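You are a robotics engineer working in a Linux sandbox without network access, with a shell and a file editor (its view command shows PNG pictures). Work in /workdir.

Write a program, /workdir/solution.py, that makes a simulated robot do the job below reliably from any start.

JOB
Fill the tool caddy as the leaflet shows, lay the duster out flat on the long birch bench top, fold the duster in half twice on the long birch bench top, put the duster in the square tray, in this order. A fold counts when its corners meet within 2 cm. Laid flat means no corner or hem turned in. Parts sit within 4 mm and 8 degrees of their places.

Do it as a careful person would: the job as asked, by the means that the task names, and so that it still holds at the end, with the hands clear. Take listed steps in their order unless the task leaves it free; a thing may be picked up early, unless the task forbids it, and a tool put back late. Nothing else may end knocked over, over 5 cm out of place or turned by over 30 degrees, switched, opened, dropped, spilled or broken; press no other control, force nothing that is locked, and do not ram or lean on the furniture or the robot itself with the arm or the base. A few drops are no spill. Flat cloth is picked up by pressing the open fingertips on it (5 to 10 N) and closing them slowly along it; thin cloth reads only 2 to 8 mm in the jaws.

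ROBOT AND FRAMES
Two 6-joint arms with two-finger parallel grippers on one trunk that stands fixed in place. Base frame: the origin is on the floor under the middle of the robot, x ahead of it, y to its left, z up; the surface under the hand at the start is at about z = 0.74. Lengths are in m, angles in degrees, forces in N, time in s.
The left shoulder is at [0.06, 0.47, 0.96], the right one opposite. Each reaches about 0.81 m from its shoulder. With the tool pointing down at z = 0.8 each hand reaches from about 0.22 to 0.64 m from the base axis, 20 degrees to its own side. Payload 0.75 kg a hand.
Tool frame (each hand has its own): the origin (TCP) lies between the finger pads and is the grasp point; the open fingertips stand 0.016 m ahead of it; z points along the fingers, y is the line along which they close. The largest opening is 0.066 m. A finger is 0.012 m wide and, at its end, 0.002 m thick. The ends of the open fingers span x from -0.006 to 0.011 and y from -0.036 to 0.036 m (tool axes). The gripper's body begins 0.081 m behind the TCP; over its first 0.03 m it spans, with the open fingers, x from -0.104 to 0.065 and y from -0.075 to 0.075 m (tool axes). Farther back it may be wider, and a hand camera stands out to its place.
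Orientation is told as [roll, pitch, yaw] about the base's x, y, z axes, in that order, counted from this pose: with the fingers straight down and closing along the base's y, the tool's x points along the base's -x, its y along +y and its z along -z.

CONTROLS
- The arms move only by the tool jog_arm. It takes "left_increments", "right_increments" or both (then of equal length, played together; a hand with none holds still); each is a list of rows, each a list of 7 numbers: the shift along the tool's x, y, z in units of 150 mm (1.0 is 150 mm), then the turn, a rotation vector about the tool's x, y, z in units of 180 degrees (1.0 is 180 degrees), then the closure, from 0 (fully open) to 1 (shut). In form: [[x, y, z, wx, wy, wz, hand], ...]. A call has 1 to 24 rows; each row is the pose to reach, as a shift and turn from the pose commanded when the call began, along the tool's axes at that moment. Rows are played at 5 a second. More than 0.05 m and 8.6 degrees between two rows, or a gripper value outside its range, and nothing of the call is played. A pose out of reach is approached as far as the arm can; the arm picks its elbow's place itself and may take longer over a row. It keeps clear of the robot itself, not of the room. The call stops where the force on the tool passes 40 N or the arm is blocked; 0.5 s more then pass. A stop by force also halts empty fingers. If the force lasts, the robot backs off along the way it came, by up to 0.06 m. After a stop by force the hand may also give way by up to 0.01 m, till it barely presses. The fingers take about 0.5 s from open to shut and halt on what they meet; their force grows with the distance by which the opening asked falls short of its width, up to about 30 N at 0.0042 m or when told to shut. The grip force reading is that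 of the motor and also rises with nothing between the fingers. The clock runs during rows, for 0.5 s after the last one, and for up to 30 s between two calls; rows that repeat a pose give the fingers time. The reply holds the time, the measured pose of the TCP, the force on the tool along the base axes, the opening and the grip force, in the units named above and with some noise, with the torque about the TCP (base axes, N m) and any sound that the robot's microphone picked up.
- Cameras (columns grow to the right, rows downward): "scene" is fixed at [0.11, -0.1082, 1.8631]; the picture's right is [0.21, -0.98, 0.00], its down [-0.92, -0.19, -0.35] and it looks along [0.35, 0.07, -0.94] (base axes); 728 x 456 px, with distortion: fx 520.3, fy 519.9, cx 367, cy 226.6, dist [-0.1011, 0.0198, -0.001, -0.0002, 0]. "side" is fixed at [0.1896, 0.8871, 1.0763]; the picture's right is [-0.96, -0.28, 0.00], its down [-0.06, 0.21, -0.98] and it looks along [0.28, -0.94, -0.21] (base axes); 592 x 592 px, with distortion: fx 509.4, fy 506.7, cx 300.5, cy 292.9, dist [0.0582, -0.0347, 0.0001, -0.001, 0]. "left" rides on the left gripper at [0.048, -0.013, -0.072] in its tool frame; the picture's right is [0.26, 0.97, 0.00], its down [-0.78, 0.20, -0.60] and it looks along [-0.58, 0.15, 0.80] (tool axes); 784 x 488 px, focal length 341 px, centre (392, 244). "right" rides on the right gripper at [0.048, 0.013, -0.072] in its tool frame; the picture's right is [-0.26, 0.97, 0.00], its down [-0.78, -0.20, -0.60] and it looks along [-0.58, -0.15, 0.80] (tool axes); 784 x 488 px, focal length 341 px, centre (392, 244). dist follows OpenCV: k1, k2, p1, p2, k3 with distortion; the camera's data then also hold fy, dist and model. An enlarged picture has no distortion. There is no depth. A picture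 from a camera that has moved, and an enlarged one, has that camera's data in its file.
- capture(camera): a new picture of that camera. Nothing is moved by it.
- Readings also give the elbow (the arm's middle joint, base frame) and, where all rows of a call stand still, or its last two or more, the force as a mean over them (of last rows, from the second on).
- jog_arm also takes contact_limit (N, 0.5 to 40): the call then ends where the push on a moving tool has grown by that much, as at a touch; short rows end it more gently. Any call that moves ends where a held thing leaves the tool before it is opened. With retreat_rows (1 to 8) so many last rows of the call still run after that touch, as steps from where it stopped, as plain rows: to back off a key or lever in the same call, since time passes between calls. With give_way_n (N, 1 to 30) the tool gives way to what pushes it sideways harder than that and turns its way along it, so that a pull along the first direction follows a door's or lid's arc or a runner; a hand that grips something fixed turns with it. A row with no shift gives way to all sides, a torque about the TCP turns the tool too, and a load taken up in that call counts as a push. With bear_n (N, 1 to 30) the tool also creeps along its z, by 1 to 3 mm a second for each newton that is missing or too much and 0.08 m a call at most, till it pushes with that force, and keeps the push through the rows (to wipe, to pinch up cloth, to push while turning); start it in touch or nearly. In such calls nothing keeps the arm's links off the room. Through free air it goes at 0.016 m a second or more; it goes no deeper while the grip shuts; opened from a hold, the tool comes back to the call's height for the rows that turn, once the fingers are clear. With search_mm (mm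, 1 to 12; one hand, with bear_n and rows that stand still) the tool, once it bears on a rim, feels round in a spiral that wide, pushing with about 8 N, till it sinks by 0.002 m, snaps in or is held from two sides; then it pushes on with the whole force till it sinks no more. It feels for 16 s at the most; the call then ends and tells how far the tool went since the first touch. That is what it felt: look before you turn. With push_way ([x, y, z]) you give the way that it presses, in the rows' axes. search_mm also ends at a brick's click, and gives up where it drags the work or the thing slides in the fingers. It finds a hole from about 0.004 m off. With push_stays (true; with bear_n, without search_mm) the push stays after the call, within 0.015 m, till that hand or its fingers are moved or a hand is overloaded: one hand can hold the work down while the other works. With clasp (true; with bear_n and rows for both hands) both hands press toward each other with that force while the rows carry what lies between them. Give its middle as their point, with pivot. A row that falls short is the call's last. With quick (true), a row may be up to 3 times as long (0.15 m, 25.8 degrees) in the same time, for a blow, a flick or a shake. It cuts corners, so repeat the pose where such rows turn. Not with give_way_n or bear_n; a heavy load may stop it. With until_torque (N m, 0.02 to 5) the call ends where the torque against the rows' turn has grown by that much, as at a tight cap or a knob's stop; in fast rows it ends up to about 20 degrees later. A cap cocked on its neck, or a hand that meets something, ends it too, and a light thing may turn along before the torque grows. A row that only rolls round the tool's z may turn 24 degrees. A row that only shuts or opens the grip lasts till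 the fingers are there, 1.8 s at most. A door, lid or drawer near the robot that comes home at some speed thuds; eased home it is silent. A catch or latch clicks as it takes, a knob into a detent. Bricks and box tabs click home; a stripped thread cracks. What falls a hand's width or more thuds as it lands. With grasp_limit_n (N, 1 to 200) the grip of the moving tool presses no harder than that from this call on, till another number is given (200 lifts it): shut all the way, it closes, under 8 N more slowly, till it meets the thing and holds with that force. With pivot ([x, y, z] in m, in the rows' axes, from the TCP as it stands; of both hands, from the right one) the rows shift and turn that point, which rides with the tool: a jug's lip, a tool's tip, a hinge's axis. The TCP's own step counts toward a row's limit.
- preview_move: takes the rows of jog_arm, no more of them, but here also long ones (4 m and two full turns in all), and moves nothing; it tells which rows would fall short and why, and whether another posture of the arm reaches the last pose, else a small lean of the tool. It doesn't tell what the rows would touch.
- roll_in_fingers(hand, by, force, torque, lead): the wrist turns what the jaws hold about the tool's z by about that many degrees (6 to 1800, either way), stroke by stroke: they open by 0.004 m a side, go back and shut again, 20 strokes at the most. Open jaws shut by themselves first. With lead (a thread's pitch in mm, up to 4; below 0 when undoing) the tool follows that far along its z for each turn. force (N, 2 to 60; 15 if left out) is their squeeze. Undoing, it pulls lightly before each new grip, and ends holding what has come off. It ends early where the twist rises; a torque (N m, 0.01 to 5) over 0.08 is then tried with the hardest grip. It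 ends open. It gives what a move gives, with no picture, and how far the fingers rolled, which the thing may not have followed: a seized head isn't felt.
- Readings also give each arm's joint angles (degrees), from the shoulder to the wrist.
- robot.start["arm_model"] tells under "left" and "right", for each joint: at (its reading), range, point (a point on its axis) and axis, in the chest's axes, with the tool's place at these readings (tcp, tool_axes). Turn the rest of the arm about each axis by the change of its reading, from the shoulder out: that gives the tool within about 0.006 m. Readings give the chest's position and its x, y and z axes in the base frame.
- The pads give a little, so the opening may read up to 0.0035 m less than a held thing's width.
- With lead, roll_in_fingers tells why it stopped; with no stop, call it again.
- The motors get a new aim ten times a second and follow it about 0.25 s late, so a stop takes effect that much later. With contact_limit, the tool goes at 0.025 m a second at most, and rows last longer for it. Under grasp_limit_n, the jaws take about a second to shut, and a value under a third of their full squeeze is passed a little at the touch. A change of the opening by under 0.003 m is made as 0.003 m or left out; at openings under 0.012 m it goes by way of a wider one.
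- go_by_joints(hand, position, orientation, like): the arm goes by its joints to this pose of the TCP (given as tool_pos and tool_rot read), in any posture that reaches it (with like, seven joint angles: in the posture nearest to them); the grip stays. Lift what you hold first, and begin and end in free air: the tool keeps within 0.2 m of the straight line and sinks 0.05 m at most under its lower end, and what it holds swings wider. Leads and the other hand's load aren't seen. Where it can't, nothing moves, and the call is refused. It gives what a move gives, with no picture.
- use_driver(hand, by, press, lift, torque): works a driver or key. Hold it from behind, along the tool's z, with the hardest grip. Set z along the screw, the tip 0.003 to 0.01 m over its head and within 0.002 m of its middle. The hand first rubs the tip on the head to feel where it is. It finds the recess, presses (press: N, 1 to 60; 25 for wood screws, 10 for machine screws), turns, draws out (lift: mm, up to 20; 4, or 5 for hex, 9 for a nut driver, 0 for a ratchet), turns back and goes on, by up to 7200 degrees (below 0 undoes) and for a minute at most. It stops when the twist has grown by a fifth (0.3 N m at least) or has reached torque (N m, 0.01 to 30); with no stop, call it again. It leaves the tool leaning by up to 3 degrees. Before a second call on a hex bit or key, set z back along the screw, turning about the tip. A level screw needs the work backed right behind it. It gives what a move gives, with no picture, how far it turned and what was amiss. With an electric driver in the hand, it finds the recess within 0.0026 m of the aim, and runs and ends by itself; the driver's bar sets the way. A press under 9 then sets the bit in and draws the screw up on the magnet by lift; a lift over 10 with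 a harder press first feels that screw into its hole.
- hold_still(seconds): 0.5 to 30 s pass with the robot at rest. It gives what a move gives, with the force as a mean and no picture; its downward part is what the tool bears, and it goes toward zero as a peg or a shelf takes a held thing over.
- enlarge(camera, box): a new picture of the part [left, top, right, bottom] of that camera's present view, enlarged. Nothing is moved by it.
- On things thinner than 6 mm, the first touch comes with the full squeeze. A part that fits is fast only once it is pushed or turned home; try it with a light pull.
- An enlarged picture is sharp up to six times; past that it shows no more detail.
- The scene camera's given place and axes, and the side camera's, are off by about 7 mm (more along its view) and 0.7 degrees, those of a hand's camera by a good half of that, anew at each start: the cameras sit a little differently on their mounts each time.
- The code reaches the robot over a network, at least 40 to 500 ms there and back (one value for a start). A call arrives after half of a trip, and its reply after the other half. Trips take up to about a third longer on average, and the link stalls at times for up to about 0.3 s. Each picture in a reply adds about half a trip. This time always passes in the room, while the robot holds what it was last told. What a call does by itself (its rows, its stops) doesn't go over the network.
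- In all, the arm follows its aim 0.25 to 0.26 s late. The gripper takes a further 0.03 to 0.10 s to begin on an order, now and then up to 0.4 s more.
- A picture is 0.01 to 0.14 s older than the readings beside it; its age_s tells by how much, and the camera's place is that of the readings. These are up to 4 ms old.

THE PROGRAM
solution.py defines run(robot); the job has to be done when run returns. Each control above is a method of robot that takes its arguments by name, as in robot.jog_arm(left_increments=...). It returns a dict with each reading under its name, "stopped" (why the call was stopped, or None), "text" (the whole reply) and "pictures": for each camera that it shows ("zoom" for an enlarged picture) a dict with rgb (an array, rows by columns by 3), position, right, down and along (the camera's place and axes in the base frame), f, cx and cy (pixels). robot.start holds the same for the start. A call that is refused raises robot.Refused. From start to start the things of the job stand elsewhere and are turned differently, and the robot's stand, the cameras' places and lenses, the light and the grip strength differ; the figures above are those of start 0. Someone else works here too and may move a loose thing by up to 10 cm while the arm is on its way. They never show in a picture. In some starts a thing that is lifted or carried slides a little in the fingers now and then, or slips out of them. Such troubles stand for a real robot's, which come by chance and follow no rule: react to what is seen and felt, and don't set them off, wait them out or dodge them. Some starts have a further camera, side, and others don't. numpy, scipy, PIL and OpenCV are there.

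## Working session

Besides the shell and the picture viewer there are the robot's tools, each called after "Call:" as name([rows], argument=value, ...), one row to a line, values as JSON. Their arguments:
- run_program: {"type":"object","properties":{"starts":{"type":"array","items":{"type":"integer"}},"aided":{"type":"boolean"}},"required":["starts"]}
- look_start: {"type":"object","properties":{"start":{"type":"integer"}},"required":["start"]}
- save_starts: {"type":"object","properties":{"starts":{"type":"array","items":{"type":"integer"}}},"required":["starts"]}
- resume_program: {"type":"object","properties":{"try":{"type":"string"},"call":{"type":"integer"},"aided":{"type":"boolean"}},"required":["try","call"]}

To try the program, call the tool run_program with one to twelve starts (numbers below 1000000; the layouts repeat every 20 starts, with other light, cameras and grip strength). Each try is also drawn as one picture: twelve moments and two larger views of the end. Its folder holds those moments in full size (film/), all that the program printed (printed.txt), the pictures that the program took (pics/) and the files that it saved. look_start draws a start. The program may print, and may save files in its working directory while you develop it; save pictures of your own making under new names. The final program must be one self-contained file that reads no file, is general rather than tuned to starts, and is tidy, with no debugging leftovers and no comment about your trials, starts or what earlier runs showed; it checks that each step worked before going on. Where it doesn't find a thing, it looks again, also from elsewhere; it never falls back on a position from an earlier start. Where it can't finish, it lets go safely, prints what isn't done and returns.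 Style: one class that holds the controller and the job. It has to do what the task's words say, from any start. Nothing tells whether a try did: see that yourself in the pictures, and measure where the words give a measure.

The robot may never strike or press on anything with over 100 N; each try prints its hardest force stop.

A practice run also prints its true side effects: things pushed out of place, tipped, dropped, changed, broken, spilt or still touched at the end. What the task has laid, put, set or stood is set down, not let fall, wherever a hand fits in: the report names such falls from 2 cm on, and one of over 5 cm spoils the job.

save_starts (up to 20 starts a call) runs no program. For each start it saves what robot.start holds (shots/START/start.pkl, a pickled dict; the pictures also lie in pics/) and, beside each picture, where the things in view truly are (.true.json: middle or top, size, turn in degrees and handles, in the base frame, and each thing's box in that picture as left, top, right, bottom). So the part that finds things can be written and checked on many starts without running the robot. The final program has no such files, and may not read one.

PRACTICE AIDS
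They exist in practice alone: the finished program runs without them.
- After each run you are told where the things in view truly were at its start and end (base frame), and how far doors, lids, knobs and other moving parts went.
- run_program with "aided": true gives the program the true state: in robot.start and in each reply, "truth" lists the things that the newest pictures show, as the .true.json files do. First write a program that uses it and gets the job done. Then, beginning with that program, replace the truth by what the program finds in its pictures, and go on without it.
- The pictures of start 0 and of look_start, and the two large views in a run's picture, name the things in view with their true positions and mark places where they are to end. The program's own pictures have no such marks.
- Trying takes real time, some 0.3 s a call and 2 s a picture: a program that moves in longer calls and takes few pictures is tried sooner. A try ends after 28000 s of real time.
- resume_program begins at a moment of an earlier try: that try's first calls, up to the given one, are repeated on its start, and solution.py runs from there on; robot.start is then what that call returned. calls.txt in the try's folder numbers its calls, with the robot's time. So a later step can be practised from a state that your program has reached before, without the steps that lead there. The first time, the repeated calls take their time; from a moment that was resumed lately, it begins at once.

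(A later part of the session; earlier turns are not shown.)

```bash
cd /workdir && cat > fo.py <<'E'
import sys,glob,re,ast,numpy as np
for d in sorted(glob.glob(f'/workdir/runs/{sys.argv[1]}_*'),key=lambda d:int(d.split('start')[1])):
    o=''; last=''
    for l in open(d+'/out.txt'):
        n=l[1:].split()[0] if l.startswith('[') else ''; t=l.split('] ',1)[-1].strip(); w=t.split()
        if not w: continue
        sq=lambda s:re.sub(r'\s+',' ',re.sub(r'\.\d*','',s)).replace('[ ','[').replace(' ]',']')
        if w[0]=='MEET':
            C=np.array(ast.literal_eval(t[t.index('[['):]))
            if w[1]=='flat':
                near=np.argsort(C[:,0])[:2]; far=np.argsort(C[:,0])[2:]
                od=[far[C[far,1].argmin()],near[C[near,1].argmin()],near[C[near,1].argmax()],far[C[far,1].argmax()]]; o+=f"\n{d.split('start')[1]}/{n}"; st=1; continue
            C=C[od]; D=np.linalg.norm(C[:,None]-C,axis=2); f=lambda v:','.join(map(str,v))
            if w[1] in('raw1','pre1','fold_away') and (w[1]!='fold_away' or last!=C.tolist()): o+=f" {w[1][:4]} L{f(C[1]-C[0])} R{f(C[2]-C[3])}"
            if w[1] in('raw2','pre2','fold_across','put_away') and (w[1]!='fold_across' or last!=C.tolist()): o+=f" {w[1][:6]} {D.max():.0f}"+(f" ({' '.join(f(C[k]-C[0]) for k in(1,2,3))})" if w[1]!='raw2' else '')
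            last=C.tolist()
        elif w[0] in('under','under2','hem') and w[1]!='sides': o+=' '+sq(t).replace('under','u').replace('drift','d')
        elif w[0]=='hems' and len(w)<5 and t.endswith(']'): o+=' '+sq(t)
        elif w[0] in('strip','packet'): g=' '+sq(t)[len(w[0])+1:]; o+=g if g not in o[-150:] else ''
        elif w[0] in('PASS','FAIL'): o+=' '+w[0]+('\n     ' if w[0]=='PASS' and w[1]!='put_away' else '')
    print(o,end='')
print()
E
python fo.py 072
```

```text
138/621 hems [8 8] u [149 150] d [-1 12] adv [14 16] u2 [133 143] raw1 L-18,-2,4 R-22,-16,19 pre1 L-17,-4,2 R-14,-16,21 [298 147 294 149] [3 3 5 7] [11 12] PASS
      hem 24 304 u 161 adv 14 u2 147 raw2 45 pre2 36 (-18,-4,1 -35,9,2 -9,20,8) fold_a 36 (-18,-3,0 -35,10,2 -8,20,5) [158 157 158 149] [3 9 5 8] [26] [158 157 158 149] [3 9 5 8] [26 6] FAIL
140/500 hems [-1 28] u [148 146] d [-3 12] adv [13 9] u2 [138 134] raw1 L-4,-3,0 R-86,-58,-2 pre1 L-4,-3,1 R-79,-65,-6 [297 142 293 150] [3 3 4 7] [7 39] FAIL
140/610 hems [12 11] u [154 156] d [4 2] adv [23 26] u2 [147 140] raw1 L-8,0,4 R-2,-8,1 pre1 L-7,0,5 R-1,-6,1 [300 148 291 149] [4 4 2 5] [2 5] PASS
      hem 24 292 u 148 adv 4 u2 146 raw2 26 pre2 25 (-6,-5,3 -3,-7,6 -2,18,5) fold_a 23 (-6,-6,3 -2,-7,6 -2,16,5) [152 153 158 150] [4 5 3 4] [27] [152 153 158 150] [4 5 3 4] [27 1] FAIL
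141/363 fold L-280,38,15 R-285,33,-2 [293 290 294 290] [10 4 7 10] [7 5]
141/378 fold L-276,32,0 R-286,32,-2 [292 291 293 286] [7 5 7 9] [7 5]
141/392 hems [4 9] u [134 150] d [12 3] adv [0 16] u2 [130 150] raw1 L-16,4,10 R-4,4,2 pre1 L-12,14,3 R-2,2,0 [299 146 294 144] [15 4 5 7] [16 4] PASS
      hem 26 296 u 159 adv 18 u2 142 raw2 41 pre2 39 (-12,24,1 -18,-1,4 -1,34,7) fold_a 39 (-14,24,1 -18,2,4 -2,37,7) [159 149 161 144] [13 10 4 5] [31] [159 149 161 144] [13 10 4 5] [31 3] FAIL
143/512 hems [8 13] u [143 148] d [-4 12] adv [5 13] u2 [144 138] raw1 L-8,-1,5 R-15,-1,-2 pre1 L-7,-2,3 R-15,-1,-1 [307 148 296 146] [3 3 3 7] [10 15] PASS
      hem 31 296 u 149 adv 4 u2 147 raw2 16 pre2 15 (-7,-2,1 -15,1,3 -6,6,2) fold_a 14 (-7,-3,1 -14,1,3 -3,6,2) [149 150 150 148] [3 4 3 6] [14] PASS
      put_aw 24 (-10,3,2 -16,18,3 1,19,1) [154 144 155 148] [8 3 3 3] [23] FAIL
144/341 hems [12 9] u [160 155] d [4 4] adv [34 24] u2 [137 144] raw1 L-3,7,6 R1,2,7 pre1 L-1,6,7 R3,2,3 [299 148 294 149] [3 2 2 2] [5 3] PASS
      hem 24 294 u 150 adv 5 u2 150 raw2 21 pre2 15 (-2,4,2 -1,1,3 -6,13,3) fold_a 14 (-2,4,2 0,2,3 -5,13,3) [149 152 149 150] [3 2 2 2] [14] PASS
      put_aw 18 (-3,4,4 -5,5,5 -6,17,3) [143 140 152 144] [6 3 2 2] [18] PASS
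144/693 hems [12 12] u [148 144] d [9 -3] adv [13 6] u2 [142 137] raw1 L-3,14,16 R-8,-5,31 pre1 L1,3,8 R11,8,12 [289 145 284 148] [8 4 7 3] [3 8] PASS
      hem 33 297 u 145 adv 4 u2 144 raw2 96 pre2 40 (0,4,-1 -1,11,4 -9,37,12) fold_a 40 (0,5,-1 -1,12,5 -9,37,13) [151 153 156 154] [3 5 3 6] [25] [151 153 156 154] [3 5 3 6] [25 2] FAIL
145/360 hems [11 7] u [149 145] d [-0 -3] adv [14 7] u2 [144 144] raw1 L-12,4,0 R-9,-2,4 pre1 L-12,1,4 R-6,-1,1 [302 145 294 148] [1 5 3 4] [11 7] PASS
      hem 29 294 u 157 adv 15 u2 147 raw2 22 pre2 15 (-13,-3,6 -6,0,8 -7,8,9) fold_a 15 (-13,-4,6 -6,0,7 -7,9,9) [149 151 150 148] [3 7 2 5] [19] PASS
      put_aw 21 (-18,2,2 -13,8,8 -8,18,7) [147 143 156 148] [11 2 6 3] [21] FAIL
146/494 hems [8 13] u [147 146] d [4 -5] adv [11 10] u2 [138 131] raw1 L-51,2,17 R-1,-8,15 pre1 L1,4,1 R9,-6,1 [291 149 281 148] [6 4 5 3] [2 3] PASS
      hem 25 295 u 194 adv 20 u2 177 raw2 216 pre2 215 (0,4,5 -6,31,4 7,215,5) fold_a 211 (0,4,4 -10,29,6 15,210,0) [182 175 241 151] [2 20 15 7] [30] [182 175 241 151] [2 20 15 7] [30 11] FAIL
147/342 hems [2 9] u [160 143] d [12 -5] adv [34 3] u2 [132 130] raw1 L-6,18,1 R-23,-5,1 pre1 L-7,12,1 R-16,2,0 [301 150 292 148] [4 4 7 8] [11 18] FAIL
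147/444 fold L-257,28,9 R-289,24,5 [298 293 299 275] [9 8 4 8] [6 1]
147/458 hems [-4 7] u [152 139] d [12 -5] adv [20 0] u2 [143 138] raw1 L0,-1,13 R-9,-10,4 pre1 L-4,-1,7 R-11,-9,3 [297 149 297 147] [6 4 5 6] [7 12] PASS
      hem 36 305 u 150 adv 4 u2 149 raw2 26 pre2 20 (-6,-3,4 -10,9,5 0,14,12) fold_a 19 (-5,-3,4 -8,10,5 2,13,11) [151 154 155 152] [5 4 4 7] [16] PASS
      put_aw 29 (-11,2,6 -12,20,6 9,23,8) [148 143 156 146] [6 2 3 6] [25] FAIL
148/415 hems [9 12] u [145 155] d [-2 5] adv [7 24] u2 [144 134] raw1 L-28,7,1 R-12,0,1 pre1 L-27,5,2 R-12,4,0 [301 149 299 141] [11 5 8 7] [30 11] FAIL
153/404 hems [12 17] u [148 144] d [2 8] adv [13 6] u2 [148 135] raw1 L-13,15,0 R-1,-5,8 pre1 L-8,9,-2 R0,4,5 [297 147 291 148] [4 5 3 5] [13 2] PASS
      hem 32 291 u 148 adv 4 u2 146 raw2 28 pre2 25 (-5,6,-1 -4,1,1 1,23,9) fold_a 26 (-6,6,0 -4,2,1 3,24,10) [148 150 153 148] [4 10 3 2] [22] [148 150 153 148] [4 10 3 2] [22 3] FAIL
153/572 hems [13 10] u [171 142] d [12 -5] adv [42 2] u2 [144 119] raw1 L4,6,2 R-14,6,-4 pre1 L4,7,3 R-21,8,-6 [292 143 298 148] [5 6 9 6] [6 19] FAIL
```

```bash
cd /workdir && cat seq.py | head -20; grep "hems\|draw\|SPREAD\|FETCH" runs/072_start148/out.txt | cut -c1-90 | sed -n 1,60p | awk '{$2="";$3=""; printf "%s | ",$0}'; python - <<'E'
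import glob,cv2,numpy as np
fs=[f for f in sorted(glob.glob('/workdir/runs/072_start148/s*_*.png')) if 470<int(f.split('/')[-1][1:4])<640]
ims=[]
for f in fs[:32]:
    im=cv2.resize(cv2.imread(f),(195,220),interpolation=cv2.INTER_AREA); cv2.putText(im,f.split('/')[-1][1:-4],(3,12),0,.45,(0,0,255),1); ims.append(im)
while len(ims)%8: ims.append(ims[0]*0)
cv2.imwrite('/workdir/v/a.png',np.vstack([np.hstack(ims[i:i+8]) for i in range(0,len(ims),8)]))
E
```

```text
# seq.py RUNDIR[,..] cols size: the picture before each lay (and the flat one), with the action
import sys,glob,cv2,numpy as np,os,re
d,cols,sz=sys.argv[1],int(sys.argv[2]),int(sys.argv[3]); ims=[]
for r in d.split(','):
    last=None; first=None
    for l in open(f'/workdir/runs/{r}/out.txt'):
        m=re.match(r'\[(\d+) .*?\] (\S+) ?(.*)',l)
        if not m: continue
        n,w,rest=m.groups()
        if w=='see': last=(n,rest)
        if w in('DRAG','SPREAD','FETCH','FOLDA','REGRIP','TURN') and last:
            im=cv2.imread(f'/workdir/runs/{r}/s{int(last[0]):03d}_see.png'); k=sz/max(im.shape); im=cv2.resize(im,None,fx=k,fy=k,interpolation=cv2.INTER_AREA).copy()
            cv2.putText(im,f"{r.split('start')[1]} {last[0]} {last[1].split()[0]} {w[:2]} {rest[:12]}",(3,13),0,.45,(0,0,0),1,cv2.LINE_AA); ims.append(im)
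    while len(ims)%cols and len(d.split(','))>1 and len(sys.argv)>4: ims.append(ims[0]*0)
h,w=ims[0].shape[:2]; M=np.zeros((-(-len(ims)//cols)*h,cols*w,3),np.uint8)
for i,im in enumerate(ims): M[i//cols*h:,i%cols*w:][:im.shape[0],:im.shape[1]]=im[:h,:w]
os.path.exists("/workdir/v/a.png") and os.remove("/workdir/v/a.png")
cv2.imwrite('/workdir/v/a.png',M)
[266   SPREAD 2.0 0.7 0.3 | [280   hems [129. 91.1] 2 0.266 False | [322   FETCH 1.9 | [334   draw [31.5 45.1] [26.9 33.6] | [336   draw [54.4 73.7] [22. 21.9] | [338   draw [73.1 92.2] [20.7 5.9] | [340   draw [90.6 97.2] [-38.1 -62.7] | [348   SPREAD 2.2 0.3 0.8 | [361   hems [74.6 42.4] 6 0.266 True | [363   draw [25.4 57.6] [37.3 71. ] | [365   draw [ 57.1 118. ] [-28.2 -16.8] | [373   SPREAD 2.5 0.7 0.5 | [387   hems [52.7 55.1] 0 0.256 True | [422   hems [ 9. 12.2] | [424   draw [100. 100.] [50.9 56.6] | [426   draw [143.2 148.1] [-43.7 -44.2] | [477   SPREAD 1.8 0.0 0.8 | [496   hems [195.6 187.9] -1 0.266 True | [503   SPREAD 2.2 0.4 0.5 | [516   hems [55.9 84.1] -2 0.253 True | [518   draw [44.1 15.9] [91.5 78.3] | [520   draw [121.9 82.5] [-24.2 -23.4] | [528   SPREAD 2.5 0.4 1.0 | [546   hems [69.4 60.4] 3 0.257 True | [548   draw [30.6 39.6] [50.9 63. ] | [550   draw [73.8 93.1] [-23.1 -12.4] | [558   FETCH 1.0 | [571   FETCH 1.4 | [583   draw [-35.2 -22.4] [14.9 17.3] | [585   draw [-22.6 -7.7] [18.4 7.3] | [587   draw [-6.9 -1.5] [-27.3 -28.3] | [595   SPREAD 2.0 0.8 0.1 | [608   hems [62.5 47.9] 1 0.266 True | [610   draw [37.5 52.1] [77.5 85.9] | [612   draw [103.3 125.1] [7.5 7.9] | [614   draw [109.8 131.8] [1.3 0.4] | [622   FETCH 0.7 | [629   draw [-43.7 -50.7] [29.7 -0.1] | [631   draw [-18.5 -50.8] [16.9 6.3] | [633   draw [ -4.1 -45.4] [-41.7 -34.4] | [641   SPREAD 1.7 0.3 0.8 | [653   hems [76.6 46.2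] 5 0.266 True | [655   draw [23.4 53.8] [44.4 69.4] | [657   draw [ 61.1 112.8] [-20.6 -15.9] | [665   FETCH 1.4 | [673   draw [-21.5 -34.9] [-24.1 -24.2] | [681   SPREAD 2.3 0.8 0.4 | [694   hems [60.4 57.4] 0 0.257 True | [696   draw [39.6 42.6] [77.9 75.3] | [698   draw [105.8 106.6] [9.2 3.8] | [700   draw [113.6 109.8] [-42.7 -49.4] | 
```

View /workdir/v/a.png

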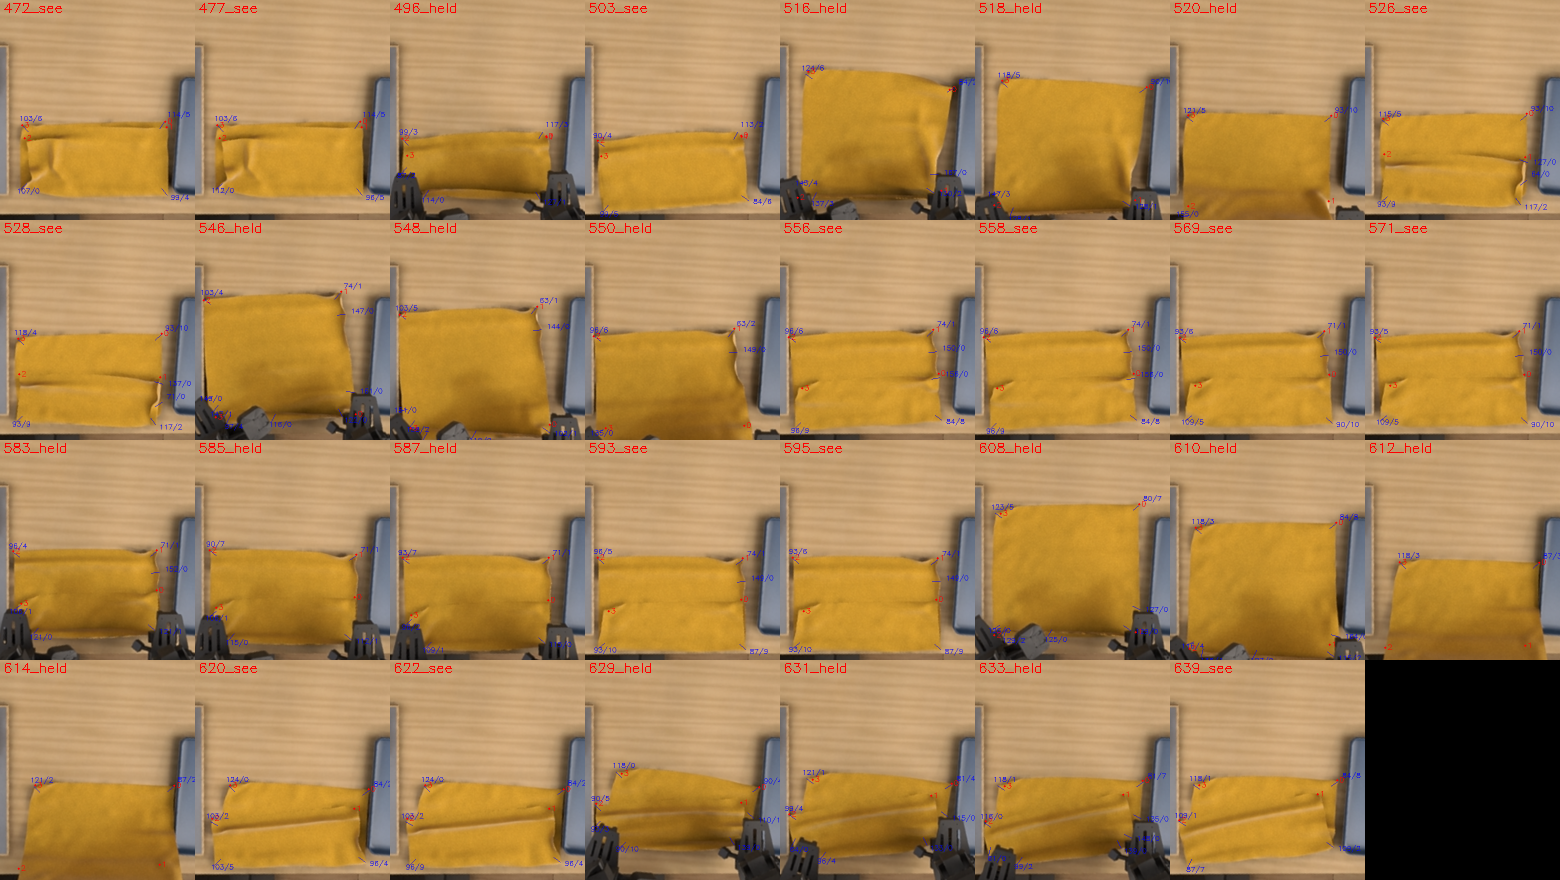

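```bash
cd /workdir && ls && wc -l parts/*.py && cat build.py && cat edit1.py && cat solution.py && cp -r parts dev/parts_072
```

```text
aft.py
an1.py
an2.py
an3.py
brief.py
build.py
cl.py
det.py
dev
e1.py
e2.py
e3.py
e4.py
e5.py
edit1.py
fl.py
fo.py
fv.py
grid.py
jl.py
mont.py
parts
pics
pk.py
pnp.pkl
rows.py
runs
seq.py
shots
solution.py
start0
strip.py
t1.py
t10.py
t11.py
t12.py
t13.py
t14.py
t15.py
t16.py
t17.py
t18.py
t19.py
t2.py
t20.py
t21.py
t3.py
t4.py
t5.py
t6.py
t7.py
t8.py
t9.py
tile.py
tips.py
tm.py
v
w.py
   228 parts/00_head.py
   273 parts/10_motion.py
   286 parts/20_camera.py
   106 parts/30_parts.py
   206 parts/40_caddy.py
   368 parts/50_cloth_moves.py
   139 parts/60_flatten.py
   178 parts/70_fold.py
    71 parts/80_work.py
  1855 total
# build.py [final]: joins parts/*.py into dev/job.py (and solution.py with "final")
import glob,sys
src='\n'.join(open(f).read().rstrip('\n')+'\n' for f in sorted(glob.glob('/workdir/parts/*.py')))
src=src.replace('\n\n\n\n','\n\n\n')
compile(src,'job.py','exec')
open('/workdir/dev/job.py','w').write(src)
if 'final' in sys.argv: open('/workdir/solution.py','w').write(src)
print(len(src.splitlines()),'lines')
import re
def sub(f,old,new,count=1):
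    s=open('parts/'+f).read(); assert s.count(old)>=1,(f,old); assert count!=1 or s.count(old)==1,(f,old,'many'); open('parts/'+f,'w').write(s.replace(old,new))
def method(f,name,new):
    s=open('parts/'+f).read(); m=re.search(r'    def '+name+r'\(.*?(?=\n    def |\n\n\ndef |\Z)',s,re.S); assert m,name
    tail='\n' if m.group(0).endswith('\n') else ''
    s=s[:m.start()]+(new.strip('\n')+tail if new else '')+s[m.end()+(0 if new else 1):]; open('parts/'+f,'w').write(s)
import sys; sys.path.insert(0,'/workdir/dev')
from exp import *
import job
job.LEEWAYS=(.004,)*9
class Late(Exception): pass
class X(Exp):
    def find_tray(s):
        if time.time()-s.t0>3100 and not s.folding: raise Late()
        return super().find_tray()
    folding=False
    def flatten(s):
        s.folding=False; c=super().flatten(); s.folding=time.time()-s.t0<3150; return c
def main(s):
    s.prepare(); s.fill_caddy(); s.mark('caddy')
    while True:
        try: s.do_duster(); s.say('DONE'); s.released=[Record(point=c,trust=0.) for c in s.see_cloth(s.tray[:3,3]).corners[:3]]
        except RuntimeError as e: s.say('TROUBLE',repr(e)); s.let_go()
        except Late: return
        s.dump()
def run(robot): X(robot).go(main)
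```

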